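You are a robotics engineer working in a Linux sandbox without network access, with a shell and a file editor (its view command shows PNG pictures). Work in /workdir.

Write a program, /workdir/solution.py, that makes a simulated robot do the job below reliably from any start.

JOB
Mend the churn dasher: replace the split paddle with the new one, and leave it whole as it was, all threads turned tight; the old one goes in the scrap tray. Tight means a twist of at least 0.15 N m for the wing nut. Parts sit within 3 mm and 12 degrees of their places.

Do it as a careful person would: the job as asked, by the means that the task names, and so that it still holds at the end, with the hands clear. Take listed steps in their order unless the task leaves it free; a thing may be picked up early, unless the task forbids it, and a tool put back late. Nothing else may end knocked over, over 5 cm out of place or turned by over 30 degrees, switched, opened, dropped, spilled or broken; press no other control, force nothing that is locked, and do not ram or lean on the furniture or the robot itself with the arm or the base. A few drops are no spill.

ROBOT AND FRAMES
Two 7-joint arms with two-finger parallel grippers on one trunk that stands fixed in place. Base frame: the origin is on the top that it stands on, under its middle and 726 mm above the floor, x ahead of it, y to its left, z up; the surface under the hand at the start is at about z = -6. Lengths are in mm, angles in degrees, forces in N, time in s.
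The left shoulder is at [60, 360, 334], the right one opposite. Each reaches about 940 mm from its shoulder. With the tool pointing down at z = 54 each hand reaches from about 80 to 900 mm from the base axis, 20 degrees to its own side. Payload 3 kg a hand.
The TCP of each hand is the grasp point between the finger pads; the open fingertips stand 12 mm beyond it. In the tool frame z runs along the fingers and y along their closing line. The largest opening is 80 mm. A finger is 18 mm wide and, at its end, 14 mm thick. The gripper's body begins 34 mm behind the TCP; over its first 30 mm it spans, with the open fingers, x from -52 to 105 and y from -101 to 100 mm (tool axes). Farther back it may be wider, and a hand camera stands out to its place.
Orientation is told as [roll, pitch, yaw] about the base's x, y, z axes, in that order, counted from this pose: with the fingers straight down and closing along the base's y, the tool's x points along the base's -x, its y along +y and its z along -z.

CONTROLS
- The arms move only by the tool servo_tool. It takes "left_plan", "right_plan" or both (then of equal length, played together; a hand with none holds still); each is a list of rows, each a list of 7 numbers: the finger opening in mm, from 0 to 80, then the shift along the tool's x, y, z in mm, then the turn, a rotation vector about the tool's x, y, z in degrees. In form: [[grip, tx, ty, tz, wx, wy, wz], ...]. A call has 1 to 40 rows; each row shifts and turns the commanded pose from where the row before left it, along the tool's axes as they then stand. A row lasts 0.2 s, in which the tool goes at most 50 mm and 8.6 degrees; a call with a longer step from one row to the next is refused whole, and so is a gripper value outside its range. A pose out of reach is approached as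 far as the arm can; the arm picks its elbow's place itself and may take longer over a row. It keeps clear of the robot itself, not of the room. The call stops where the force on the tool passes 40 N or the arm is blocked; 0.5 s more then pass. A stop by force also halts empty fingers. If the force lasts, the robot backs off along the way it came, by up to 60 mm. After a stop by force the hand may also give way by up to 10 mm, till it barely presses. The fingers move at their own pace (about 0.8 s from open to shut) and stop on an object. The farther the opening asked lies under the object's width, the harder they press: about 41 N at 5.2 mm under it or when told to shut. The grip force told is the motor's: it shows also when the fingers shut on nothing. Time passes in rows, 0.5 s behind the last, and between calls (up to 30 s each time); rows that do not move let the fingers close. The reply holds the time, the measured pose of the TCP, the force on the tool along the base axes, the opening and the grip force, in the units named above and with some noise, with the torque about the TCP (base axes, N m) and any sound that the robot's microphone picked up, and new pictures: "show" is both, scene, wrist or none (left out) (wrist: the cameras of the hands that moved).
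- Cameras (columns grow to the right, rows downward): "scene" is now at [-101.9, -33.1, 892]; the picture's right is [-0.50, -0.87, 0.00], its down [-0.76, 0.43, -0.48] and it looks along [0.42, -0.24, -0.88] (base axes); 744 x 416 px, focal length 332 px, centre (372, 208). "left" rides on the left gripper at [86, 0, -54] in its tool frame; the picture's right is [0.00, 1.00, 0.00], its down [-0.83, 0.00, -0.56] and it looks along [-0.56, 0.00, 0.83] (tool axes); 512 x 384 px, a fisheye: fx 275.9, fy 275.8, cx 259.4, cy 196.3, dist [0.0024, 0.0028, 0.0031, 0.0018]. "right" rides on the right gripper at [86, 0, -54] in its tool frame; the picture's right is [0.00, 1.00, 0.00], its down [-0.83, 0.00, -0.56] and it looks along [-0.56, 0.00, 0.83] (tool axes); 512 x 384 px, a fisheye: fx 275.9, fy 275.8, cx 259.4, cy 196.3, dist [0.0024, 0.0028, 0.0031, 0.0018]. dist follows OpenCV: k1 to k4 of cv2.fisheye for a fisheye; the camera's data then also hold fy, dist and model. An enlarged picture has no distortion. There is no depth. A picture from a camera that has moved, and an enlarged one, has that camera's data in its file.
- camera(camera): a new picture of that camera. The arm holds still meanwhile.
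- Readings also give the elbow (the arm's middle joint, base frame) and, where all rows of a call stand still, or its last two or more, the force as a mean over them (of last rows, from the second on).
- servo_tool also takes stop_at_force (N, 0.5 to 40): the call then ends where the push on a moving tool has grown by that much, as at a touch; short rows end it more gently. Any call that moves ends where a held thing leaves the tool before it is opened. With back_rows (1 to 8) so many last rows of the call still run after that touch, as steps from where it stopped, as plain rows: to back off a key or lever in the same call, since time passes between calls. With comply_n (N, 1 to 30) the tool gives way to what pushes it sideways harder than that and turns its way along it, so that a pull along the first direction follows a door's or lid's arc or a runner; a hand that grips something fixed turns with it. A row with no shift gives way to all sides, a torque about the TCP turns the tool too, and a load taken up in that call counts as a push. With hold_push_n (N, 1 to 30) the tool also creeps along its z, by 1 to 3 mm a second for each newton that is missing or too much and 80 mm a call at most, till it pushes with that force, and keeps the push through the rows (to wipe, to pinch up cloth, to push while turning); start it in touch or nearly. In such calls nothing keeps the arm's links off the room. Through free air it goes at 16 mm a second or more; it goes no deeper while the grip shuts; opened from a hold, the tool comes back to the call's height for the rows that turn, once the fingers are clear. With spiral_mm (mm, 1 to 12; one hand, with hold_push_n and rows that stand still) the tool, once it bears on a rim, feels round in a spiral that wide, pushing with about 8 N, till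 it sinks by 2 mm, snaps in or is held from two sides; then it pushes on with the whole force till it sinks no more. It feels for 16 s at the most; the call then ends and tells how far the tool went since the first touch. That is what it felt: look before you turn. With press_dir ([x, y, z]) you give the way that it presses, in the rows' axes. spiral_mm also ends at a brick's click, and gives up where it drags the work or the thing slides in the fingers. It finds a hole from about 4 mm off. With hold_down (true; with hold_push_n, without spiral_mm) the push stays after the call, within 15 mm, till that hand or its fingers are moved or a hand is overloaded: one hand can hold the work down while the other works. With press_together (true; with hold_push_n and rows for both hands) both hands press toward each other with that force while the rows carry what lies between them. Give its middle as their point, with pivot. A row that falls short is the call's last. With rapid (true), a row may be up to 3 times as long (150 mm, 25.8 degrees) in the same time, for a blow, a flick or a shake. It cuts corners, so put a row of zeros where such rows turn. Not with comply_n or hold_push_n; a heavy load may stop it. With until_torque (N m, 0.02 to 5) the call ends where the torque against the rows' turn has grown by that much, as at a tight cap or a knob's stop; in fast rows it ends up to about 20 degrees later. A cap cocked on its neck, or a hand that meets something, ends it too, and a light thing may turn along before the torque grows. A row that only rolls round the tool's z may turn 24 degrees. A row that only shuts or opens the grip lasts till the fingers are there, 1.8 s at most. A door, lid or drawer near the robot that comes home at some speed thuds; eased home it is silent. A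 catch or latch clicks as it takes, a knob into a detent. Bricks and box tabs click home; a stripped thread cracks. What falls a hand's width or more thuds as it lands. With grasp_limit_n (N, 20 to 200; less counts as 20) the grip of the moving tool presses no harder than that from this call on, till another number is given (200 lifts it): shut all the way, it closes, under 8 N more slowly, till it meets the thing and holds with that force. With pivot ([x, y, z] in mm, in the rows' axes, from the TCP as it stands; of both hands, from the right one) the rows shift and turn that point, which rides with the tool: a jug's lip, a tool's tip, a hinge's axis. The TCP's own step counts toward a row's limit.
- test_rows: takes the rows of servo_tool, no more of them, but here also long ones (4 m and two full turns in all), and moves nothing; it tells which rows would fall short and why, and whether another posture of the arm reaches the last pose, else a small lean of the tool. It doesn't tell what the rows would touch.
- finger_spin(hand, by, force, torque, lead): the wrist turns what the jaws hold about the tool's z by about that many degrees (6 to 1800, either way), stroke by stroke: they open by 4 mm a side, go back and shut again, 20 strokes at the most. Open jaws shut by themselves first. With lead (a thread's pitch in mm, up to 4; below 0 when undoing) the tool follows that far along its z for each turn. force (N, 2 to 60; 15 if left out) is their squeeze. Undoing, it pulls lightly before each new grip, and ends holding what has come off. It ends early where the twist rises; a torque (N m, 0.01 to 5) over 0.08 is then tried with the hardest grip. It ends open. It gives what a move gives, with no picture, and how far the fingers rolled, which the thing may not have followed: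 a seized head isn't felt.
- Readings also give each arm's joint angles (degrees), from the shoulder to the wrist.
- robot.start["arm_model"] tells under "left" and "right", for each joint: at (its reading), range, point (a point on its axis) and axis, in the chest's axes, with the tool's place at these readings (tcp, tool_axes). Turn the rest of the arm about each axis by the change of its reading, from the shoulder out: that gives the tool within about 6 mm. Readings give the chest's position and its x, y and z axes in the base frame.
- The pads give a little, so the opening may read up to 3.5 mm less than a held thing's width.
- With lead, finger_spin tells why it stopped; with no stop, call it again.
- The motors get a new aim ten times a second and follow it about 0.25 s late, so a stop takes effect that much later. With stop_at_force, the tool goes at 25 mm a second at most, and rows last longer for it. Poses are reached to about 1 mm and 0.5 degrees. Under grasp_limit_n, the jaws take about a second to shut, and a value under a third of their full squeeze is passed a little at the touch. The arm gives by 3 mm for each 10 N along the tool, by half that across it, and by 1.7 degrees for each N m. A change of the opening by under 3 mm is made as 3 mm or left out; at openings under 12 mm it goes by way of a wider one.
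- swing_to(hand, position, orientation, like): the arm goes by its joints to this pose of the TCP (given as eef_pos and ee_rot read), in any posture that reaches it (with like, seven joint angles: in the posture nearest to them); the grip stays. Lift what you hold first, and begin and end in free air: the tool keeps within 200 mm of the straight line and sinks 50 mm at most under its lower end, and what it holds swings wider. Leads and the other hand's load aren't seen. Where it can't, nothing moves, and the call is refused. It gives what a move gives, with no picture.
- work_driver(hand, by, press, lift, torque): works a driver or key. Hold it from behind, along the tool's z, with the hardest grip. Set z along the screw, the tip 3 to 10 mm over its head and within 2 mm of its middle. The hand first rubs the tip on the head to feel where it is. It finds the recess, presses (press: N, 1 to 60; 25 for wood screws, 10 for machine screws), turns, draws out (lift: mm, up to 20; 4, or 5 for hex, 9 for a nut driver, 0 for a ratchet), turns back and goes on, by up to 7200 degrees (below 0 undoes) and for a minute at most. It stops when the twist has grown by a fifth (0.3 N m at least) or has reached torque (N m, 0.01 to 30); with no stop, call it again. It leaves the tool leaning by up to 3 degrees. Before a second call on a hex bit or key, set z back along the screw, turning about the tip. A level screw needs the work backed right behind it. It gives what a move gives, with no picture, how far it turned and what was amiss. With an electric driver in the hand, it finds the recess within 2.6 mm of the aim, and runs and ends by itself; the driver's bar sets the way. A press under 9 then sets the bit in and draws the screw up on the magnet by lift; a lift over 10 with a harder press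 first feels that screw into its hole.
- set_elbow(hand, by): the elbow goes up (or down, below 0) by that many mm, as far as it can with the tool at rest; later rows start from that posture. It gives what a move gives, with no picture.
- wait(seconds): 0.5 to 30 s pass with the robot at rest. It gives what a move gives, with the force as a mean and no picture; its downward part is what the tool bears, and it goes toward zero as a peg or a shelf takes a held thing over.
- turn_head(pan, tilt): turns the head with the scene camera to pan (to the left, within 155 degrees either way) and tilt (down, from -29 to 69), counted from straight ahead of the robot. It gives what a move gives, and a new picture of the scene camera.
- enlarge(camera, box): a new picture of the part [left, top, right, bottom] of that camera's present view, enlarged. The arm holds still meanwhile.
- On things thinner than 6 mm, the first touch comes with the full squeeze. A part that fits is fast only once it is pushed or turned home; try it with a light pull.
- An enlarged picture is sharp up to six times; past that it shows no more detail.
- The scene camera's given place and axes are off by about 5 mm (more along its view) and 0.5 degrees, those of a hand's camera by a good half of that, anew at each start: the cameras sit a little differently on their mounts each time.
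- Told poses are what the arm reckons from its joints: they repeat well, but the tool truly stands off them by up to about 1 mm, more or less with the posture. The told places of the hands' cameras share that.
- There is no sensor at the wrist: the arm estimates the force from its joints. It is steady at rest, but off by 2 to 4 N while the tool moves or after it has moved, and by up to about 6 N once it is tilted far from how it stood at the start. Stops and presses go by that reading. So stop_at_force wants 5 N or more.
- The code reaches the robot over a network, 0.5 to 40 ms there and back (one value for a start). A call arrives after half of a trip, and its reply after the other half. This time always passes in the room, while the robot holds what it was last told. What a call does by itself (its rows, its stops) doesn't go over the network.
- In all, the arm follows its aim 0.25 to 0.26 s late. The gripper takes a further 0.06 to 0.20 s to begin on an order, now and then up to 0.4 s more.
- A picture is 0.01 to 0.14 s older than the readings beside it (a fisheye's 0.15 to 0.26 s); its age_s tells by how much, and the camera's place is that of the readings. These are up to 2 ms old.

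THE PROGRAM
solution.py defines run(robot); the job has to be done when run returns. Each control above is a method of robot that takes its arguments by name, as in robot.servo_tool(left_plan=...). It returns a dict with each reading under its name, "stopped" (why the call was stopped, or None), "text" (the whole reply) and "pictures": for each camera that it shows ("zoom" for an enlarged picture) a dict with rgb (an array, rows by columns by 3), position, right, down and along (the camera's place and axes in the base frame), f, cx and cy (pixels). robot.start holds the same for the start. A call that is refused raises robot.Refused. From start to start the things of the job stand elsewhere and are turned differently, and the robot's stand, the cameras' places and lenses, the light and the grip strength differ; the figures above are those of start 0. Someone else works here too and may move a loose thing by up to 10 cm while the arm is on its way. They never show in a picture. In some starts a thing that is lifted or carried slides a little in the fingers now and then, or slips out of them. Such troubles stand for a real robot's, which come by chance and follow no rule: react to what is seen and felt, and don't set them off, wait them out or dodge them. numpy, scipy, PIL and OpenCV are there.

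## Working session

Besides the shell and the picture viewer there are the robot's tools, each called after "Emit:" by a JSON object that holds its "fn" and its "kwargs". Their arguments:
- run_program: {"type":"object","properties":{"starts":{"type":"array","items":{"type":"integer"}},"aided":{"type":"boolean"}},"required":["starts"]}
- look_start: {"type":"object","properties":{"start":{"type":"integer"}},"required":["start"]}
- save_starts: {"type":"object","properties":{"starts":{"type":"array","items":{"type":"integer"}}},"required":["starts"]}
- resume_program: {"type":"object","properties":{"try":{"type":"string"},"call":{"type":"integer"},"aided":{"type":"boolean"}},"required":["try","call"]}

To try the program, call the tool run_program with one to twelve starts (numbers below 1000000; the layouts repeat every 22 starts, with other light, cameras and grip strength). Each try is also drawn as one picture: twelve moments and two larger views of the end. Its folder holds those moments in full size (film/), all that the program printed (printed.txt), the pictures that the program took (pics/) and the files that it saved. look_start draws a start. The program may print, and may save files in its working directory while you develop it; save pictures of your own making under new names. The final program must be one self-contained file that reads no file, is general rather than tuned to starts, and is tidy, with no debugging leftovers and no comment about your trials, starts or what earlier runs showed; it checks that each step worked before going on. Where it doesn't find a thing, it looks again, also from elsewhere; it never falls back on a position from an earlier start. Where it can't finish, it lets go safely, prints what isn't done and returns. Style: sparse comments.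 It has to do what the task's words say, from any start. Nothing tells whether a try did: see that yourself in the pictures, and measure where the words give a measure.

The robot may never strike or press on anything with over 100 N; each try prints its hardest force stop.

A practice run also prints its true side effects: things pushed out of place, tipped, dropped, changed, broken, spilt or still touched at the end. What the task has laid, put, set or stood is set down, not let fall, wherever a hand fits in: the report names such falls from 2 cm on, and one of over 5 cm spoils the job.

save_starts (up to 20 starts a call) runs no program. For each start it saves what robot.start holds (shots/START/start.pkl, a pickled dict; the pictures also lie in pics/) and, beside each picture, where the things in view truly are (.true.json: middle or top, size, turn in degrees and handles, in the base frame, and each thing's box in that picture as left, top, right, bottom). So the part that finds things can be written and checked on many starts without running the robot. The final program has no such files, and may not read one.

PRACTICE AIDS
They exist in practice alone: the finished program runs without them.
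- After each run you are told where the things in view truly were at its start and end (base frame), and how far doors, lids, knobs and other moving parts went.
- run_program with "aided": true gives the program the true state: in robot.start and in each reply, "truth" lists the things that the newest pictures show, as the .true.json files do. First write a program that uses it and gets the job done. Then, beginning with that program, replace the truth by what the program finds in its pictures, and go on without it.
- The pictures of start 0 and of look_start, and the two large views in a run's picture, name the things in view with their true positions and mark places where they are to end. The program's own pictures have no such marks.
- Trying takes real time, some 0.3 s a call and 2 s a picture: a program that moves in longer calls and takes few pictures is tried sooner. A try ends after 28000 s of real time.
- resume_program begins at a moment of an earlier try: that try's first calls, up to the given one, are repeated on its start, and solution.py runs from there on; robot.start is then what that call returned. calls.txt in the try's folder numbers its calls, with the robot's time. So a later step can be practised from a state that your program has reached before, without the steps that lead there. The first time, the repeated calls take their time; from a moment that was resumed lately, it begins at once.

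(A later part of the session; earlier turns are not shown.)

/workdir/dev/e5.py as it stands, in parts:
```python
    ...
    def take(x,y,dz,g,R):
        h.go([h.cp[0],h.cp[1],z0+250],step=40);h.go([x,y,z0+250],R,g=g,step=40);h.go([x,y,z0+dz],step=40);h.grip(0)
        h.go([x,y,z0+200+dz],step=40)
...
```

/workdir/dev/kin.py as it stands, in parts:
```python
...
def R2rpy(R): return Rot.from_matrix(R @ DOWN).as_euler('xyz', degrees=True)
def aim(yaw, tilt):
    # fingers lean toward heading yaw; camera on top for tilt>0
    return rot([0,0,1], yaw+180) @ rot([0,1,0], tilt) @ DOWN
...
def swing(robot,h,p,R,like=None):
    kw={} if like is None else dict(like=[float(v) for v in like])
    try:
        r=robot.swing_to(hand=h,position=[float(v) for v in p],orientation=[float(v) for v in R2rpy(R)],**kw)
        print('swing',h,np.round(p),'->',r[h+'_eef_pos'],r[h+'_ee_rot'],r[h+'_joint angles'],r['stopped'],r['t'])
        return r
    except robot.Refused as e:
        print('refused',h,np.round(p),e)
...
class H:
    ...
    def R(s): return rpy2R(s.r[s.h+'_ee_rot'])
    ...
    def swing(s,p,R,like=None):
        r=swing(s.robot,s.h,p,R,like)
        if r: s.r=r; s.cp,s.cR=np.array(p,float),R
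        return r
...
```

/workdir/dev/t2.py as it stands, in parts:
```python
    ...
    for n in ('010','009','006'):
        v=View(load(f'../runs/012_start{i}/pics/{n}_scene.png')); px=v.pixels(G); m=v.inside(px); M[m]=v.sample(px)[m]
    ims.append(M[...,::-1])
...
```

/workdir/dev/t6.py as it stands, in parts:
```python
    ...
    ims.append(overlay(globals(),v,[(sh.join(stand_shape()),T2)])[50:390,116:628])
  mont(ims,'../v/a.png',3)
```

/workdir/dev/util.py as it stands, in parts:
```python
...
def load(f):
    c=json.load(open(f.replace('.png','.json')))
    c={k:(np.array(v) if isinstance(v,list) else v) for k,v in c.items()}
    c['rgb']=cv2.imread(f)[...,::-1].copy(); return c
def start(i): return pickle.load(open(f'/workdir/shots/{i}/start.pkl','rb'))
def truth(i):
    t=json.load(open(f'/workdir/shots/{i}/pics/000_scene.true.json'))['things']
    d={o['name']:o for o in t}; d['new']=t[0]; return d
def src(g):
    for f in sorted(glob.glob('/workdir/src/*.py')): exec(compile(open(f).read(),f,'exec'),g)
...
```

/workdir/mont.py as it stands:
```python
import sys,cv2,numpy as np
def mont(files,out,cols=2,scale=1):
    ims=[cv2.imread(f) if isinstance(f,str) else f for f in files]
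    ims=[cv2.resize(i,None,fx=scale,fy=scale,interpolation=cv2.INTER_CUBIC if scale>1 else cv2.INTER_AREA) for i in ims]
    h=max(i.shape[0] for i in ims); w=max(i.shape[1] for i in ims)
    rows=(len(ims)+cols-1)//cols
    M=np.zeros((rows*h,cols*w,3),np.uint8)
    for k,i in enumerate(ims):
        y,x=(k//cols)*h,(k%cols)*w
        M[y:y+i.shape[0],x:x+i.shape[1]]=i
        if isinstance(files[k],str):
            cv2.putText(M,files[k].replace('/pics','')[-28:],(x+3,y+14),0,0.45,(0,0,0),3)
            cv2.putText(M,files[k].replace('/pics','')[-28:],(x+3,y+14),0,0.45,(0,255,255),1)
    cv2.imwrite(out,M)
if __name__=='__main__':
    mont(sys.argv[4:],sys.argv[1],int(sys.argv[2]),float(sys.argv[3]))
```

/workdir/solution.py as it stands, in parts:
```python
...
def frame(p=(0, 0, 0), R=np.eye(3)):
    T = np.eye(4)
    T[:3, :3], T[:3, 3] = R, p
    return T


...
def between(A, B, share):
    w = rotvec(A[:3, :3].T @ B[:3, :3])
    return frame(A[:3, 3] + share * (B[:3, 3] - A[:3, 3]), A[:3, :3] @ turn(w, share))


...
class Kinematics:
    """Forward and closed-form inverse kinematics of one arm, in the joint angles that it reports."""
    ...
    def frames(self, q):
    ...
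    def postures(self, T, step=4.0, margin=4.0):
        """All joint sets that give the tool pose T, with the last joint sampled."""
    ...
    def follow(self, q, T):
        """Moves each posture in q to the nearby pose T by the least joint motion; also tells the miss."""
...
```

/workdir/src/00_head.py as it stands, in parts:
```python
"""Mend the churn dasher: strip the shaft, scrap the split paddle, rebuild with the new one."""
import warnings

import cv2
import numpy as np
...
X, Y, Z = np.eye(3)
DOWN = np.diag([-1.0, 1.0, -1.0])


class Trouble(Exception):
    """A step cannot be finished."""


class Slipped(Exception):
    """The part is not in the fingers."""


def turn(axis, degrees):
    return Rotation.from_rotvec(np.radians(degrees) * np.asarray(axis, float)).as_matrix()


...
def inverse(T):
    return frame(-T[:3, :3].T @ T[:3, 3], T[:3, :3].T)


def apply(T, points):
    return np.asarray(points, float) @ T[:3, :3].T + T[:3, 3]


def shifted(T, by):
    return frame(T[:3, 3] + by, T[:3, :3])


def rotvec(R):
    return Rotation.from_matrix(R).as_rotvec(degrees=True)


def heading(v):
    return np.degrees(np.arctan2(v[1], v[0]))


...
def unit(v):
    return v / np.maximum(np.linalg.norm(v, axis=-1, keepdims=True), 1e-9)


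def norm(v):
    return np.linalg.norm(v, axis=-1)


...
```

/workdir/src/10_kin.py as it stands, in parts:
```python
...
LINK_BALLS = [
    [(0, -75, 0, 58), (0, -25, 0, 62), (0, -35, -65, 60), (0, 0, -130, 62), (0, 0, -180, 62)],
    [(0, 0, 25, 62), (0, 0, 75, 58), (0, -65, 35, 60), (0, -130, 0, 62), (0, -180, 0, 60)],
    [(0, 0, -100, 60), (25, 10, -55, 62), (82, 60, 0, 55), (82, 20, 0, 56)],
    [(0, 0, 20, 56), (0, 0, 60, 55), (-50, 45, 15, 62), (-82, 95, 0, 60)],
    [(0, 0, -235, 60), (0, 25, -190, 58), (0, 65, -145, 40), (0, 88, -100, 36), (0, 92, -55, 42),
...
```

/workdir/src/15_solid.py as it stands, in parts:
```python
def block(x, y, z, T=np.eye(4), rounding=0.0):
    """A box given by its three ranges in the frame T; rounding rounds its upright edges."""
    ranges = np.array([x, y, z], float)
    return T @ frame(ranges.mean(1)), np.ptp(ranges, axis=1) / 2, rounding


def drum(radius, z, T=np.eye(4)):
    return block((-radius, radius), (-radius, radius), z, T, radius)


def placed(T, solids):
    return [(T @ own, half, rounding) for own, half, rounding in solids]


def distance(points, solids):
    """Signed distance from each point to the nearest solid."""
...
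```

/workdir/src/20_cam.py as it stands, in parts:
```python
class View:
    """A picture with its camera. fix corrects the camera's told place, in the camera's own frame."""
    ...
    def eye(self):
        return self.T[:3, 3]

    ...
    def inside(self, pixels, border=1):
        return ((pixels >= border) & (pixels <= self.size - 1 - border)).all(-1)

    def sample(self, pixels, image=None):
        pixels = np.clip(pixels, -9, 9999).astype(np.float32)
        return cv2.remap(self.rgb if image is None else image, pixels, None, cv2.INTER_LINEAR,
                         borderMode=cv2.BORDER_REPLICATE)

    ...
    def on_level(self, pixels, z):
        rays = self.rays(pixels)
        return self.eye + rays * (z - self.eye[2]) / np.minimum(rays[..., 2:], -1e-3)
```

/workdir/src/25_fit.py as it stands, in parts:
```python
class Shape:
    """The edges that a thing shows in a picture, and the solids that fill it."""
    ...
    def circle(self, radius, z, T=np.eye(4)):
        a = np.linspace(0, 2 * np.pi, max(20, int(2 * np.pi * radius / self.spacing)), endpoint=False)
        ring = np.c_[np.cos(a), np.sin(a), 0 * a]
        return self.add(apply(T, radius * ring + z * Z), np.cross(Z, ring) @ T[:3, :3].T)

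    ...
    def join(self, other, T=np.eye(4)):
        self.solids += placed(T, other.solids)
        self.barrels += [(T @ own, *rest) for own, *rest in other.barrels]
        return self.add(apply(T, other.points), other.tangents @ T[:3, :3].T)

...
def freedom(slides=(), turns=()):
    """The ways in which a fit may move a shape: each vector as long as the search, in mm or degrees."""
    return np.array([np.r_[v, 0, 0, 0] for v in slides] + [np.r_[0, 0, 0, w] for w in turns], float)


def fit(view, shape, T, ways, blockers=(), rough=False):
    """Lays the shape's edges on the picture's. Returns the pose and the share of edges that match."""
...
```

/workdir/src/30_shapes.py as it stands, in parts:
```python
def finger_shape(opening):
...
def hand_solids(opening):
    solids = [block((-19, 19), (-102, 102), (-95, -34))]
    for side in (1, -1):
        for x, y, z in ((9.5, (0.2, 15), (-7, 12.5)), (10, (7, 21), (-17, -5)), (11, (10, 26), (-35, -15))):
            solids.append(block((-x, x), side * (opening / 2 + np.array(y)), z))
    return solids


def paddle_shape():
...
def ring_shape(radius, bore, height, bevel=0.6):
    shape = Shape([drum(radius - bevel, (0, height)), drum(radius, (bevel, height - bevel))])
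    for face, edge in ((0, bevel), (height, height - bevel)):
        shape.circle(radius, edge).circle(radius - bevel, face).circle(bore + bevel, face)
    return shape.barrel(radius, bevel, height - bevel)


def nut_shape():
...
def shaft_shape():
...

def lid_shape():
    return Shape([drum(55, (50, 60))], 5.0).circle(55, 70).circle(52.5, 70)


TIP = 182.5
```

```bash
cd /workdir && cat > dev/e9.py <<'EOF'
def run(robot):
    s=robot.start
    for h in ('right',):
        K=Kinematics(s,h); q0=np.array(s[h+'_joint angles']); q1=np.array([24,-15,0,50,0,110,0.])
        for k in (0.5,1):
            q=q0+k*(q1-q0); T=K.frames(q)[-1][0]
            r=robot.swing_to(hand=h,position=T[:3,3].tolist(),orientation=R2rpy(T[:3,:3]).tolist(),like=q.tolist())
    h=H(robot,'left'); K=Kinematics(s,'left')
    def probe(tag,vias,d,step=3):
        rows=[];p=h.p
        for v in vias: rows.append([30,*(h.R.T@(np.array(v)-p)),0,0,0]); p=np.array(v,float)
        rows+=[[30,*(h.R.T@np.array(d)*step),0,0,0]]*(40-len(vias))
        r=robot.test_rows(left_plan=[[float(x) for x in r] for r in rows])
        print(tag,vias[-1],len(vias),r['text'][:230].replace('\n',' | '), [k for k in r if k not in('text',)][:4] if tag=='a' else '')
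    def go(p,R):
        q0=np.array(h.r['left_joint angles']); A=frame(h.p,h.R); B=frame(p,R)
        for u in np.linspace(0,1,12): q0=K.follow(q0,between(A,B,u))[0]
        h.go(p,R,g=30,step=40); print(np.round(h.p),h.r['left_joint angles'],'pred',np.round(q0[0]),h.r['stopped'])
    go([330,0,330],aim(180,0))
    probe('a',[(190,0,330),(190,0,200)],(-1,0,0))
    probe('b',[(240,0,330),(240,0,30)],(-1,0,0))
    probe('c',[(200,-100,330),(200,-100,200),(130,-100,200)],(0,-1,0),4)
    go([330,0,330],aim(90,0))
    probe('d',[(190,0,330),(190,0,200)],(-1,0,0))
    probe('e',[(240,0,330),(240,0,30)],(-1,0,0))
    go([330,0,330],aim(0,0))
    probe('f',[(140,0,330),(140,0,200)],(-1,0,0))
    probe('g',[(180,0,330),(180,0,30)],(-1,0,0))
    go([330,0,330],aim(-90,45))
    go([330,0,330],aim(-60,0))
    probe('own',[(300,200,330),(300,360,30)],(-1,0,0),4)
    for k in range(2):
        r=robot.wait(seconds=4); print(r['left_joint angles'])
        h.rows([[30,0,0,0,0,0,0]]*20); print(h.r['left_joint angles'])
    T=frame(h.p,h.R); Q=K.postures(T); Q=Q[np.abs(Q-h.r['left_joint angles']).max(1)<60]; q=Q[np.argmax(np.abs(Q[:,2]))]
    h.swing(h.p,h.R,q); print(np.round(q))
    for k in range(3):
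        go(h.p+[0,0,-80],h.R);go(h.p+[0,0,80],h.R)
EOF
cat dev/kin.py src/*.py dev/e9.py > solution.py
```

```text
(no output)
```

Emit:
{"fn": "run_program", "kwargs": {"starts": [21], "aided": true}}

```text
start 21: the program ran to its end; ended at 42 s after 26 calls; force stops 0; side effects: none; picture: runs/014_start21/film.png
truly, at the start (base frame, mm): paddle middle [107.0, 36.0, 14.0], turned -8.0 degrees; spacer middle [70.0, -153.0, 119.0], turned 88.0 degrees; paddle middle [70.0, -153.0, 144.0], turned 178.0 degrees; brass collar middle [70.0, -153.0, 166.0], turned 88.0 degrees; wing nut middle [70.0, -153.0, 180.0], turned 88.0 degrees; split paddle middle [70.0, -153.0, 94.0], turned 88.0 degrees; dash scrap top [216.0, 279.0, 0.0], turned 85.0 degrees
truly, at the end (base frame, mm): paddle middle [107.0, 36.0, 14.0], turned -8.0 degrees; paddle middle [70.0, -153.0, 144.0], turned 178.0 degrees; brass collar middle [70.0, -153.0, 166.0], turned 88.0 degrees; wing nut middle [70.0, -153.0, 180.0], turned 88.0 degrees; split paddle middle [70.0, -153.0, 94.0], turned 88.0 degrees; dash scrap top [216.0, 279.0, 0.0], turned 85.0 degrees; scrap tray middle [216.0, 279.0, 14.0], turned 85.0 degrees
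tool turned by [0.0, 15.0, 0.0] degre 
e (240, 0, 30) 2 left hand would fall short: row 38, 39, 40 (row 38: the arm would meet the robot's body; short by 3.0 mm and 0.0 degrees; no clear posture reaches the last pose from here; it does with the tool turned by [0.0, 15.0, 0.0] degrees a 
[330.   0. 330.] [56.8, -16.4, -3.5, 136.9, -1.2, 59.8, -126.0] pred [  58.  -17.   -5.  137.   -2.   60. -126.] None
f (140, 0, 200) 2 left hand would fall short: row 37, 38, 39, 40 (row 37: the arm would meet the robot's body; short by 4.0 mm and 0.0 degrees; no clear posture reaches the last pose from here; it does with the tool turned by [0.0, 15.0, 0.0] degre 
g (180, 0, 30) 2 left hand would fall short: row 35, 36, 37, 38, 39, 40 (row 35: the arm would meet the robot's body; short by 4.0 mm and 0.0 degrees; no clear posture reaches the last pose from here; it does with the tool turned by [-21.0, 21.0,  
[330.  -0. 330.] [102.7, -46.8, -62.2, 160.1, -25.3, 14.6, -209.2] pred [  96.  -40.  -51.  161.    3.   13. -229.] None
[330.  -0. 329.] [101.8, -23.8, -45.3, 136.4, -18.9, 62.1, -171.6] pred [  95.  -22.  -40.  137.  -15.   61. -175.] None
own (300, 360, 30) 2 left hand would fall short: row 2, 3, 4, 5, 6, 7, 8, 9, 10, 11, 12, 13, 14, 15, 16, 17, 18, 19, 20, 21, 22, 23, 24, 25, 26, 27, 28, 29, 30, 31, 32, 33, 34, 35, 36, 37, 38, 39, 40 (row 2: the arm would meet the robot's body; short  
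[101.8, -24.0, -45.2, 136.5, -19.0, 62.0, -171.6]
[101.8, -24.0, -45.2, 136.5, -19.0, 62.0, -171.6]
[101.8, -24.0, -45.2, 136.5, -19.0, 62.0, -171.6]
[101.8, -24.0, -45.2, 136.5, -19.0, 62.0, -171.6]
swing left [330.  -0. 330.] -> [329.7, -0.1, 330.1] [0.0, 0.1, 120.2] [136.0, -57.5, -66.7, 132.7, -51.3, 83.0, -146.6] None 36.1
[ 138.  -61.  -67.  132.  -54.   86. -145.]
[329.   0. 250.] [137.6, -57.7, -76.6, 138.4, -58.6, 74.3, -144.3] pred [ 138.  -58.  -77.  138.  -59.   74. -144.] None
[329.   0. 330.] [135.7, -57.4, -66.5, 132.9, -51.2, 82.8, -146.6] pred [ 136.  -57.  -67.  133.  -51.   83. -147.] None
[329.   0. 250.] [137.4, -57.6, -76.5, 138.4, -58.6, 74.3, -144.4] pred [ 137.  -58.  -76.  139.  -59.   74. -144.] None
[329.   1. 331.] [135.6, -57.5, -66.5, 133.0, -51.2, 82.9, -146.6] pred [ 136.  -57.  -67.  133.  -51.   83. -147.] None
[329.   1. 250.] [137.3, -57.6, -76.4, 138.5, -58.5, 74.3, -144.4] pred [ 137.  -58.  -76.  139.  -59.   74. -144.] None
[329.   1. 331.] [135.5, -57.3, -66.4, 133.0, -51.1, 82.8, -146.7] pred [ 136.  -57.  -67.  133.  -51.   83. -147.] None
```

```bash
cd /workdir && head -7 runs/014_start21/printed.txt | cut -c1-200
```

```text
[329.  -0. 330.] [36.7, -17.3, 15.7, 137.2, 5.1, 59.4, 49.3] pred [ 37. -17.  15. 137.   5.  60.  49.] None
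a (190, 0, 200) 2 left hand would fall short: row 37, 38, 39, 40 (row 37: the arm would meet the robot's body; short by 6.0 mm and 0.0 degrees; no clear posture reaches the last pose from here; it doe
b (240, 0, 30) 2 left hand would fall short: row 38, 39, 40 (row 38: the arm would meet the robot's body; short by 6.0 mm and 0.0 degrees; no clear posture reaches the last pose from here; it does wit
c (130, -100, 200) 3 left hand would fall short: row 38, 39, 40 (row 38: the arm would meet the other arm; short by 7.0 mm and 0.0 degrees; no clear posture reaches the last pose from here; it does wi
[330.   0. 330.] [47.0, -16.6, 5.7, 137.1, 2.1, 59.5, -38.7] pred [ 48. -17.   5. 137.   2.  60. -38.] None
d (190, 0, 200) 2 left hand would fall short: row 37, 38, 39, 40 (row 37: the arm would meet the robot's body; short by 3.0 mm and 0.0 degrees; no clear posture reaches the last pose from here; it doe
e (240, 0, 30) 2 left hand would fall short: row 38, 39, 40 (row 38: the arm would meet the robot's body; short by 3.0 mm and 0.0 degrees; no clear posture reaches the last pose from here; it does wit
```

```bash
cd /workdir
cat > src/40_things.py <<'EOF'


class Thing:
    """Something on the table. pose is None while its place is unknown or it is in a hand."""

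    def __init__(self, name, shape):
        self.name, self.shape, self.pose = name, shape, None

    def solids(self):
        return [] if self.pose is None else placed(self.pose, self.shape.solids)


class Part(Thing):
    """seat is its pose on the dasher; turns are the spins about its axis that leave it the same."""

    def __init__(self, name, shape, seat, turns, grasps):
        super().__init__(name, shape)
        self.seat, self.grasps = seat, grasps
        self.turns = [frame(R=turn(Z, yaw)) for yaw in turns]
        self.height = shape.points[:, 2].max()


Grasp = namedtuple("Grasp", "T width opening cost")


def grasps(yaws, lean, back, height, width, opening, cost):
    return [Grasp(frame(turn(Z, yaw) @ (-back, 0, height), aim(yaw, lean)), width, opening, cost) for yaw in yaws]


def paddle(name, seat):
    ends = (0, 180)
    return Part(name, paddle_shape(), seat, ends,
                grasps(ends, 0, 0, 29, 20, 44, 0) + grasps(ends, 40, 0, 27, 20, 44, 0)
                + grasps(ends, 25, 27, 28, 8, 32, 0.5) + grasps(ends, 45, 29, 28, 8, 32, 0.5)
                + grasps(ends, 0, 30, 28, 8, 32, 1.5))


def ring(name, bore, height, seat):
    yaws = range(0, 360, 30)
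    return Part(name, ring_shape(11.95, bore, height), seat, yaws,
                grasps(yaws, 45, 0, 15, 24, 46, 0) + grasps(yaws, 0, 0, 14, 24, 46, 1.5))


def wing_nut(seat):
    return Part("wing nut", nut_shape(), seat, range(0, 360, 30), grasps((0, 180), 0, 0, 14, 16, 50, 0))
EOF
cat >> src/30_shapes.py <<'EOF'


def stand_shape():
    shape = Shape([block((-108, 108), (-50, 50), (0, 14)), drum(56, (0, 69)), block((0, 145), (-24, 24), (0, 56)),
                   drum(11, (69, 80))], 5.0)
    return shape.circle(55, 70).circle(52.5, 70).join(shaft_shape())


def tray_shape():
    shape = Shape([block((-80, 80), (-55, 55), (0, 4))], 4.0)
    for side in (1, -1):
        for x, y in ((80, 55), (77, 52)):
            shape.path((side * x, -42, 35), (side * x, 42, 35)).path((-67, side * y, 35), (67, side * y, 35))
        shape.solids += [block((side * 77, side * 80), (-55, 55), (0, 35)),
                         block((-80, 80), (side * 52, side * 55), (0, 35))]
    return shape


BOARD = frame((0, -95, 0), turn(X, 61))


def leaflet_shape():
    return Shape([block((-225, 225), (-10, 315), (-25, 15), BOARD), block((-225, 225), (-95, 110), (0, 15)),
                  block((-225, 225), (30, 110), (0, 240))])
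EOF
cat > src/50_arm.py <<'EOF'


class Camera:
    def __init__(self, robot, name):
        self.robot, self.name, self.fix = robot, name, np.eye(4)
        self.lens = View(robot.start["pictures"][name])

    def view(self):
        return View(self.robot.camera(camera=self.name)["pictures"][self.name], self.fix)

    def zoom(self, points, border):
        """An enlarged picture of the points, with so many mm around them."""
        pixels = self.lens.pixels(points)
        pad = border * self.lens.f[0] / norm(np.mean(points, 0) - self.lens.eye)
        side = min(np.ptp(pixels, axis=0).max() + 2 * pad, self.lens.size[1])
        corner = np.clip((pixels.min(0) + pixels.max(0) - side) / 2, 0, self.lens.size - side)
        box = [int(v) for v in (*corner, *(corner + side))]
        return View(self.robot.enlarge(camera=self.name, box=box)["pictures"]["zoom"], self.fix)


class Arm(Camera):
    """One arm with its gripper and hand camera. A held part is load, at the pose held in the tool's frame."""

    def __init__(self, robot, name):
        super().__init__(robot, name)
        self.kin = Kinematics(robot.start, name)
        self.mount = inverse(self.told_pose(robot.start)) @ self.lens.T
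        self.rest, self.opening, self.load, self.held, self.calibrated = np.array(REST, float), 80, None, None, False
        self.read(robot.start)

    def told_pose(self, reply):
        R = Rotation.from_euler("xyz", reply[self.name + "_ee_rot"], degrees=True).as_matrix()
        return frame(reply[self.name + "_eef_pos"], R @ DOWN)

    def read(self, reply):
        """Takes over the readings and tells why the call stopped, if it did."""
        self.T = self.told_pose(reply)
        self.lens.T = self.T @ self.mount
        self.q, self.force, self.moment, self.width = (
            np.array(reply[f"{self.name}_{key}"]) for key in ("joint angles", "force", "moment", "grip_width"))
        if self.load and self.width < 3:
            part, self.load = self.load, None
            raise Setback(f"the {part.name} slipped out of the fingers")
        return reply["stopped"]

    def rows(self, steps, **options):
        plan = [[float(v) for v in (self.opening, *step)] for step in steps]
        for first in range(0, len(plan), 40):
            stopped = self.read(self.robot.servo_tool(**{self.name + "_plan": plan[first:first + 40]}, **options))
            if stopped:
                return stopped

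    def go(self, T, pace=25.0, **options):
        """Moves straight to the pose T, by pace mm a row."""
        step = inverse(self.T) @ T
        shift, twist = step[:3, 3], rotvec(step[:3, :3])
        count = int(max(norm(shift) / pace, norm(twist) / 6)) + 1
        return self.rows([(*(turn(twist, -i / count) @ shift / count), *(twist / count)) for i in range(count)],
                         **options)

    def move(self, T):
        if self.go(T):
            raise Setback(f"the {self.name} arm was stopped on its way")

    def feel(self, T, pace=5.0, force=9):
        """Moves toward the pose T; true if something touched first."""
        return bool(self.go(T, pace, stop_at_force=force))

    def spin(self, angle, pace=22.5, rise=0.0, **options):
        """Rolls the tool, which points down, anticlockwise as seen from above."""
        count = int(abs(angle) / pace) + 1
        return self.rows([(0, 0, -rise / count, 0, 0, -angle / count)] * count, **options)

    def grip(self, opening, force=GRIP):
        self.opening = opening
        self.rows([np.zeros(6)], grasp_limit_n=force)

    def swing(self, q):
        T = self.kin.frames(q)[-1][0]
        with warnings.catch_warnings(action="ignore"):
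            angles = Rotation.from_matrix(T[:3, :3] @ DOWN).as_euler("xyz", degrees=True)
        try:
            reply = self.robot.swing_to(hand=self.name, position=T[:3, 3].tolist(), orientation=angles.tolist(),
                                        like=q.tolist())
        except self.robot.Refused:
            return self.move(T)
        if self.read(reply):
            raise Setback(f"the {self.name} arm was stopped on its way")

    def settle(self):
        self.read(self.robot.wait(seconds=0.5))

    def zoom(self, points, border):
        self.settle()
        return super().zoom(points, border)

    def calibrate(self):
        """Finds where the hand camera truly sits from its picture of the fingers."""
        self.grip(50)
        fingers = finger_shape(50)
        view = self.zoom(apply(self.T, fingers.points), 6)
        fingers = finger_shape(self.width)
        seen, score = fit(view, fingers, self.T, freedom(8 * np.eye(3), [unit(self.T[:3, 3] - view.eye)]))
        log("calibrate", self.name, score, seen[:3, 3] - self.T[:3, 3])
        if score > 0.55:
            self.fix, self.calibrated = inverse(view.T) @ self.T @ inverse(seen) @ view.T, True

    def hand(self):
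        return placed(self.T, hand_solids(self.width))
EOF
cat > src/60_room.py <<'EOF'


ROBOT_SOLIDS = [
    drum(56, (0, 90)), block((-95, 60), (-30, 30), (0, 102)), drum(23, (0, 800), frame((-5, 0, 100), turn(Y, -11.2))),
    block((-230, -60), (-70, 70), (820, 960)),
    *[block((-100, 165), (y - 112, y + 112), (-10, 8)) for y in (360, -360)],
    *[block((-95, 135), (y - 95, y + 95), (0, 60), rounding=50) for y in (360, -360)],
    *[block((-80, 122), (y - 68, y + 68), (0, 145), rounding=55) for y in (360, -360)],
]
LINK_MARGINS = np.array([0, 10, 25, 25, 18, 10, 3])


def finger_balls(opening):
    tips = [(x, y, z, 4.5) for x in (4.5, -4.5) for y in (4.5, 10) for z in (7.5, -1)]
    return [(x, side * (opening / 2 + y), z, r) for side in (1, -1)
            for x, y, z, r in tips + [(0, 14, -12, 10), (0, 18, -26, 12)]]


def load_balls(part, held):
    return [(*point, 2) for point in apply(held, part.shape.points[::12])]


def ball_gaps(centres, radii, others, other_radii):
    """For each ball of each posture, the gap to the nearest of the other balls."""
    squares = (centres**2).sum(-1)[..., None] - 2 * centres @ others.swapaxes(-1, -2) + (others**2).sum(-1)[:, None]
    return (np.sqrt(np.maximum(squares, 0)) - other_radii).min(-1) - radii


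class Space:
    """What one arm has to keep clear of, and the ways that it can take."""

    def __init__(self, arm, solids, other_balls):
        self.arm, self.kin, self.solids, self.other_balls = arm, arm.kin, solids + ROBOT_SOLIDS, other_balls[:2]

    def gaps(self, centres, radii):
        return np.minimum(distance(centres, self.solids) - radii, ball_gaps(centres, radii, *self.other_balls))

    def room(self, q, extra=(), spare=None):
        """Clearance of each posture beyond its margins. The hand counts only if given a spare margin."""
        centres, radii, links = self.kin.balls(q, extra)
        margins = LINK_MARGINS[links] + (spare or 0) * (links >= 5)
        keep = (links > 0) & (links < (6 if spare is None else 7))
        outer = self.gaps(centres[:, keep], radii[keep]) - margins[keep]
        own = ball_gaps(centres[:, links >= 5], radii[links >= 5], centres[:, links <= 1], radii[links <= 1])
        return np.minimum(outer.min(1), own.min(1) - 8)

    def hand_cost(self, poses, opening):
        """The price of having the hand at these poses, or None if it does not fit."""
        balls = np.array(LINK_BALLS[-1] + finger_balls(opening), float)
        gaps = self.gaps(np.array([apply(T, balls[:, :3]) for T in poses]), balls[:, 3]).min(0)
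        body = gaps[:len(LINK_BALLS[-1])].min()
        return 6 / body if body > 3 and gaps.min() > 0.5 else None

    def postures(self, poses, opening):
        """The postures at the first pose from which the arm can follow the others, with their costs."""
        base = self.hand_cost(poses, opening)
        first = np.zeros((0, 7)) if base is None else self.kin.postures(poses[0], 6.0, 8.0)
        q, cost = first, np.zeros(len(first))
        for T in poses:
            if len(q):
                before, (q, miss) = q, self.kin.follow(q, T)
                room, slack = self.room(q), self.kin.slack(q)
                good = (miss < 1) & (room > 0) & (slack > 6)
                strain = 20 / (abs(room) + 10) + 20 / (abs(slack) + 1) + (np.abs(q - before)[:, :6].max(1) / 25) ** 2
                first, q, cost = first[good], q[good], np.maximum(cost, base + strain)[good]
        return first, cost

    def route(self, goal, extra):
        """Postures that lead from the present one to the goal in straight, clear swings."""
        ends = np.array([self.arm.q, goal])
        lack = np.minimum(self.room(ends, extra, SPARE) - 2, 0)

        def clear(a, b):
            q = np.linspace(a, b, int(np.abs(b - a).max() / 2) + 2)
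            excused = (lack * np.clip(1.2 - np.abs(q[:, None] - ends).max(2) / 20, 0, 1)).min(1)
            return all((self.room(q[::k], extra, SPARE) >= excused[::k]).all() for k in (5, 1))

        if clear(*ends):
            return [goal]
        tools = self.kin.frames(ends)[-1]
        for top in tools[:, 2, 3].max() + np.array([0, 50, 120, 220]):
            vias = [self.kin.follow(q, shifted(T, (top - T[2, 3]) * Z))[0][0] for q, T in zip(ends, tools)]
            path = [ends[0], *vias, goal]
            if self.kin.slack(np.array(vias)).min() > 6 and all(map(clear, path, path[1:])):
                break
        else:
            path = self.explore(ends, clear)
        path = [a + share * (b - a) for a, b in zip(path, path[1:]) for share in (0, 1 / 3, 2 / 3)] + [goal]
        here, kept = 0, []
        while here < len(path) - 1:
            here = next((i for i in range(len(path) - 1, here, -1) if clear(path[here], path[i])), here + 1)
            kept.append(path[here])
        return kept

    def explore(self, ends, clear):
        """Grows a tree of clear swings from each end until the two meet."""
        rng = np.random.default_rng(0)
        trees = [[[q]] for q in ends]
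        for attempt in range(1500):
            q = rng.normal(ends[0] + rng.uniform() * (ends[1] - ends[0]), min(15 + attempt / 5, 70))
            q = np.clip(q, self.kin.low + 10, self.kin.high - 10)
            reached = []
            for tree in trees:
                branch = min(tree, key=lambda branch: norm(branch[-1] - q) + 15 * len(branch))
                if clear(q, branch[-1]):
                    tree.append(branch + [q])
                    reached.append(branch)
            if len(reached) == 2:
                return reached[0] + [q] + reached[1][::-1]
        raise Trouble(f"the {self.arm.name} arm finds no clear way")
EOF
python3 - <<'EOF'
s=open('/workdir/src/00_head.py').read()
s=s.replace("import warnings\n","import warnings\nfrom collections import namedtuple\n")
s=s.replace('''class Trouble(Exception):
    """A step cannot be finished."""


class Slipped(Exception):
    """The part is not in the fingers."""
''','''class Trouble(Exception):
    """The job cannot be finished."""


class Setback(Exception):
    """A step went wrong and can be tried again after a fresh look."""
''')
s=s.replace("DOWN = np.diag([-1.0, 1.0, -1.0])\n","""DOWN = np.diag([-1.0, 1.0, -1.0])
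REST = (24, -15, 0, 50, 0, 110, 0)  # joint angles that lift an arm out of the head camera's way
TIP = 182.5  # height of the shaft's tip over the table
PITCH = 1.0
GRIP = 30
SPARE = 18  # extra clearance of the hand while it travels
""")
open('/workdir/src/00_head.py','w').write(s)
s=open('/workdir/src/30_shapes.py').read()
s=s.replace('''def lid_shape():
    return Shape([drum(55, (50, 60))], 5.0).circle(55, 70).circle(52.5, 70)


TIP = 182.5


''','')
open('/workdir/src/30_shapes.py','w').write(s)
EOF
```

```text
(no output)
```

```bash
cd /workdir && cat >> src/25_fit.py <<'EOF'


def best_fit(view, shape, starts, ways, blockers=()):
    rough = sorted((fit(view, shape, T, ways, blockers, True) for T in starts), key=lambda found: -found[1])
    return max((fit(view, shape, T, ways * 0.6, blockers) for T, _ in rough[:3]), key=lambda found: found[1])
EOF
cat > src/35_spot.py <<'EOF'


class Overview:
    """A whole picture, with each pixel's colour taken relative to the table's."""

    def __init__(self, view, table, solids, balls, near=(150, 0)):
        self.view, self.table = view, table
        self.grid = np.dstack(np.meshgrid(*map(np.arange, view.size)))
        self.ground = view.on_level(self.grid, table)[..., :2]
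        self.free = ~self.covered(solids, balls)
        far = norm(self.ground - near)[self.free]
        colours = np.log(cv2.GaussianBlur(view.rgb, (0, 0), 0.7) + 4)
        red, green, blue = np.moveaxis(colours - np.median(colours[self.free][far <= np.quantile(far, 0.3)], 0), 2, 0)
        self.light, self.pale, self.green = green, blue - red, green - red

    def covered(self, solids, balls=()):
        rays = self.view.rays(self.grid[2::4, 2::4]).astype(np.float32)
        hit, depth = np.zeros(rays.shape[:2], bool), np.full(rays.shape[:2], 25.0)
        for _ in range(40):
            gap = distance(self.view.eye + rays * depth[..., None], solids)
            hit |= gap < 3
            depth += np.clip(gap, 4, 300)
        for centre, radius in zip(*balls):
            span = norm(centre - self.view.eye)
            if span > radius + 20:
                hit |= rays @ (centre - self.view.eye) > np.sqrt(span**2 - (1.15 * radius) ** 2)
        return cv2.resize(np.uint8(hit), self.view.size, interpolation=cv2.INTER_NEAREST) > 0

    def outline(self, mask, corners):
        """The place on the table where a rectangle with these corners best covers the mask, and how well."""
        spots = self.ground[mask & self.free & (norm(self.ground) < 1200)]
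        if len(spots) < 50:
            return None, 0.0
        origin, across, up = corners[0], corners[1] - corners[0], corners[2] - corners[0]
        steps = [np.r_[-10, np.linspace(8, size - 8, 6), size + 10] / size for size in (norm(across), norm(up))]
        a, b = (g.ravel() for g in np.meshgrid(*steps))
        marks = origin + np.outer(a, across) + np.outer(b, up)
        inner = (np.maximum(abs(a - 0.5), abs(b - 0.5)) < 0.5)
        weights = np.where(inner, 0.65 / inner.sum(), -0.35 / (~inner).sum())
        evidence = cv2.GaussianBlur(np.float32(np.where(mask, 1, -1) * self.free), (0, 0), 1.5)
        rng, scale = np.random.default_rng(0), np.array([norm(across) / 3, norm(across) / 3, 1.0])
        trials = np.c_[rng.choice(spots, 12000), rng.uniform(0, 7, 12000)] + rng.normal(0, scale, (12000, 3))
        for spread in (0.3, 0.15, 0.08, 0.04, 0.02, 0.01):
            flat = (marks[:, 0] + 1j * marks[:, 1]) * np.exp(1j * trials[:, 2:]) + trials[:, :1] + 1j * trials[:, 1:2]
            pixels = self.view.pixels(np.dstack([flat.real, flat.imag, 0 * flat.real + marks[:, 2] + self.table]))
            worth = (self.view.sample(pixels, evidence) * self.view.inside(pixels)) @ weights
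            best = trials[np.argsort(-worth)[:30]]
            trials = np.vstack([best, np.repeat(best, 40, 0) + rng.normal(0, spread * scale, (1200, 3))])
        return frame((*best[0, :2], self.table), turn(Z, np.degrees(best[0, 2]))), worth.max()

    def tray(self):
        return self.outline(self.pale > 0.65, np.array([(-80, -55, 33), (80, -55, 33), (-80, 55, 33)]))

    def leaflet(self):
        rough = ndimage.morphological_gradient(self.light, 3) > 0.06
        paper = (self.light > 0.3) & (self.pale > 0.17) & (self.pale < 0.65) & ~rough
        mask = ndimage.binary_closing(ndimage.binary_opening(paper, np.ones((2, 2))), iterations=9)
        return self.outline(mask, apply(BOARD, [(-210, 0, 0), (210, 0, 0), (-210, 300, 0)]))

    def wall_votes(self):
        """Points on the table's level, and whether each shows the wall's colour."""
        keep = (self.free & (norm(self.ground) < 1100))[::5, ::5]
        return self.ground[::5, ::5][keep], ((self.green > 0.09) & (self.green > 0.58 * self.pale))[::5, ::5][keep]

    def bare(self):
        groove = ndimage.black_tophat(self.light, 7) > 0.16
        return self.free & (abs(self.light) < 0.6) & (abs(self.pale) < 0.2) & (abs(self.green) < 0.09) & ~groove

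    def specks(self, tint):
        """Pixels at the middle of small patches that stand out from the table by the tint, clearest first."""
        size = min(int(110 * self.view.f[0] / (self.view.eye[2] - self.table)), 150) // 2 * 2 + 1
        contrast = [plane - (cv2.medianBlur(np.uint8(np.clip(128 + 100 * plane, 0, 255)), size) - 128.0) / 100
                    for plane in (self.light * self.free, self.pale * self.free)]
        strength = tint(*contrast) * self.free * (norm(self.ground) < 1000)
        labels, count = ndimage.label(ndimage.binary_dilation(strength > 1, iterations=max(2, size // 16)))
        index, weight = np.arange(1, count + 1), np.maximum(strength - 1, 0)
        order = np.argsort(-ndimage.sum(weight, labels, index))
        middles = np.reshape(ndimage.center_of_mass(weight > 0, labels, index), (-1, 2))[:, ::-1]
        spans = [max(s.stop - s.start for s in box) for box in ndimage.find_objects(labels)]
        return [middles[i] for i in order if size / 6 < spans[i] < 2.5 * size]


def wall_solids(points, votes):
    """The half of the room that lies beyond the wall, if one is in view."""
    best, solids = 150, []
    for yaw in range(0, 360, 2):
        depth = points @ turn(Z, yaw)[:2, 0]
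        order = np.argsort(-depth)
        tally = np.cumsum(np.where(votes[order], 1, -1)) * (depth[order] > 100)
        if tally.max() > best:
            best, start = tally.max(), depth[order][tally.argmax()] - 30
            solids = [block((start, 3000), (-3000, 3000), (-800, 2000), frame(R=turn(Z, yaw)))]
    return solids
EOF
sed -i 's/^    block((-230, -60), (-70, 70), (820, 960)),\n//' src/60_room.py
python3 - <<'EOF'
s=open('/workdir/src/60_room.py').read()
s=s.replace("    block((-230, -60), (-70, 70), (820, 960)),\n","")
s=s.replace("LINK_MARGINS =","HEAD = block((-230, -70), (-80, 80), (820, 960))\nLINK_MARGINS =")
s=s.replace("solids + ROBOT_SOLIDS, other_balls[:2]","[*solids, *ROBOT_SOLIDS, HEAD], other_balls")
open('/workdir/src/60_room.py','w').write(s)
EOF
cat >> dev/util.py <<'EOF'
def log(*a): print(*[np.round(x,2) if isinstance(x,(float,np.floating,np.ndarray)) else x for x in a])
EOF
cd dev; cat > t9.py <<'EOF'
from util import *
src(globals())
ims=[]
for i in (0,1,7,10,11,14,21):
    s=start(i);t=truth(i); B=[Kinematics(s,h).balls(REST) for h in ('left','right')]; balls=(np.vstack([b[0][0] for b in B]),np.r_[B[0][1],B[1][1]])
    votes=[]
    for n in ('006','009','010'):
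        t0=time.time(); v=View(load(f'../runs/012_start{i}/pics/{n}_scene.png')); o=Overview(v,0,ROBOT_SOLIDS,balls)
        (A,a),(L,l)=o.tray(),o.leaflet(); f=lambda T:None if T is None else np.r_[T[:2,3],heading(T[:3,0])].round()
        log(i,n,f(A),a,f(L),l,(t['leaflet']['centre'][:2],t['leaflet']['yaw']) if 'leaflet' in t else '',time.time()-t0)
        if l>.4: o.free&=~o.covered(placed(L,leaflet_shape().solids))
        votes.append(o.wall_votes())
        if n=='006':
            v0=v;im=np.uint8(v.rgb[...,::-1]).copy(); im[~o.free]//=3; im[o.bare(),1]=200
            for k,p in enumerate(o.specks(lambda l,p:(l-np.maximum(p-.1,0)*3)/0.3)[:6]): cv2.putText(im,str(k),tuple(map(int,p)),0,.6,(0,0,255),2)
    W=wall_solids(*map(np.concatenate,zip(*votes)))
    for T,h,_ in W:
        p=apply(T,[(-h[0],y,-600) for y in range(-900,900,20)]); log('wall',heading(T[:3,0]),(p[0,:2]-t['split paddle']['centre'][:2])@T[:2,0])
        for u in v0.pixels(p): cv2.circle(im,tuple(map(int,np.clip(u,-99,999))),2,(0,0,255),-1)
    ims.append(im)
mont([cv2.resize(m,None,fx=.7,fy=.7,interpolation=cv2.INTER_AREA) for m in ims],'../v/a.png',3)
EOF
python3 t9.py
```

```text
0 006 [ 521. -418.  165.] 0.86 [647. 448. -88.] 0.57 ([522.0, -99.0], -34.0) 0.36
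0 009 [ 22. -86. 146.] 0.14 [ 581.  462. -112.] 0.58 ([522.0, -99.0], -34.0) 0.32
0 010 [ 520. -430.  165.] 0.86 [-925. -862.  -44.] 0.57 ([522.0, -99.0], -34.0) 0.34
wall 48.0 503.99
1 006 [  61. -152.   57.] 0.89 [532.  49.  69.] 0.59 ([479.0, 60.0], -108.0) 0.35
1 009 [  83. -146.   60.] 0.26 [-1050.   842.    51.] 0.57 ([479.0, 60.0], -108.0) 0.36
1 010 [  49. -135. -121.] 0.89 [ 620. -463.  -66.] 0.55 ([479.0, 60.0], -108.0) 0.42
wall -42.0 543.72
7 006 [ 148. -125.  100.] 0.95 [815. -44.  90.] 0.54 ([563.0, 97.0], -85.0) 0.36
7 009 [ 161. -113.  104.] 0.6 [825. 795.  88.] 0.52 ([563.0, 97.0], -85.0) 0.36
7 010 [ 140. -116.  101.] 0.96 [ 907. -800.  112.] 0.5 ([563.0, 97.0], -85.0) 0.37
wall -14.0 620.8
10 006 [ 286.  174. -113.] 0.91 [ 808. -271.  -90.] 0.58 ([593.0, -7.0], -122.0) 0.37
10 009 [ 287.  190. -112.] 0.94 [-993.  870. -120.] 0.49 ([593.0, -7.0], -122.0) 0.4
10 010 [268. 164.  63.] 0.55 [ 756. -497.  -64.] 0.56 ([593.0, -7.0], -122.0) 0.39
wall -48.0 631.64
11 006 [ 357. -314.  -96.] 0.93 [ 641. -101.  -89.] 0.59 ([602.0, -92.0], -92.0) 0.37
11 009 [13.  4. 11.] 0.29 [653. 571.  88.] 0.5 ([602.0, -92.0], -92.0) 0.37
11 010 [ 351. -300.   84.] 0.94 [ 757. -642.  111.] 0.52 ([602.0, -92.0], -92.0) 0.36
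wall 6.0 512.99
14 006 [113. 107.  47.] 0.91 [ 722. -315.  -91.] 0.57 ([465.0, 112.0], -129.0) 0.36
14 009 [109.  98.  48.] 0.9 [448. 120.  83.] 0.49 ([465.0, 112.0], -129.0) 0.36
14 010 [126. 105.  47.] 0.51 [ 631. -397.  -66.] 0.56 ([465.0, 112.0], -129.0) 0.35
wall -42.0 499.36
21 006 [214. 280. -94.] 0.79 [-200.   -7.   87.] 0.37  0.34
21 009 [211. 282. -97.] 0.76 [-697. 1057.    4.] 0.53  0.38
21 010 [206. 278. -89.] 0.21 [-687.  -11.  127.] 0.59  0.36
wall 178.0 508.8
```

View /workdir/v/a.png

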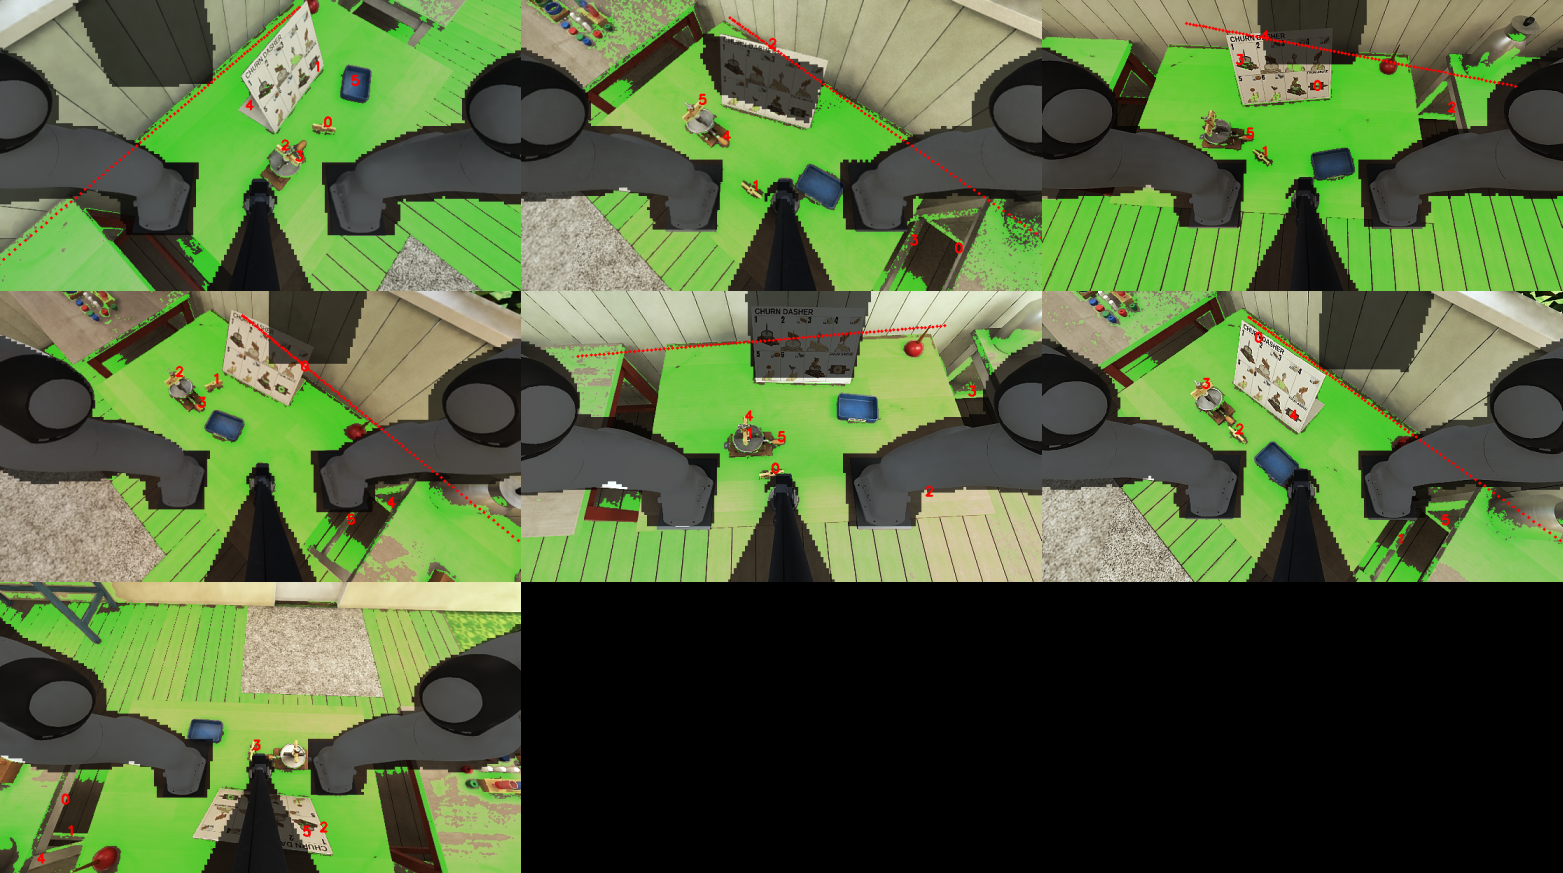

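```bash
cd /workdir/dev; cat > t10.py <<'EOF'
from util import *
src(globals())
ims=[]
for i in (0,1,7,10,11,14):
    t=truth(i)['leaflet']; T=frame((*t['centre'][:2],t['foot_top_z'][0]),turn(Z,t['yaw']))@BOARD; v=View(load(f'../runs/012_start{i}/pics/006_scene.png'))
    x,y=np.meshgrid(np.arange(-250,250,2),np.arange(350,-50,-2))
    ims.append(np.uint8(v.sample(v.pixels(apply(T,np.dstack([x,y,0*x]))))[...,::-1]).copy())
mont(ims,'../v/a.png',3)
EOF
python3 t10.py
```

```text
(no output)
```

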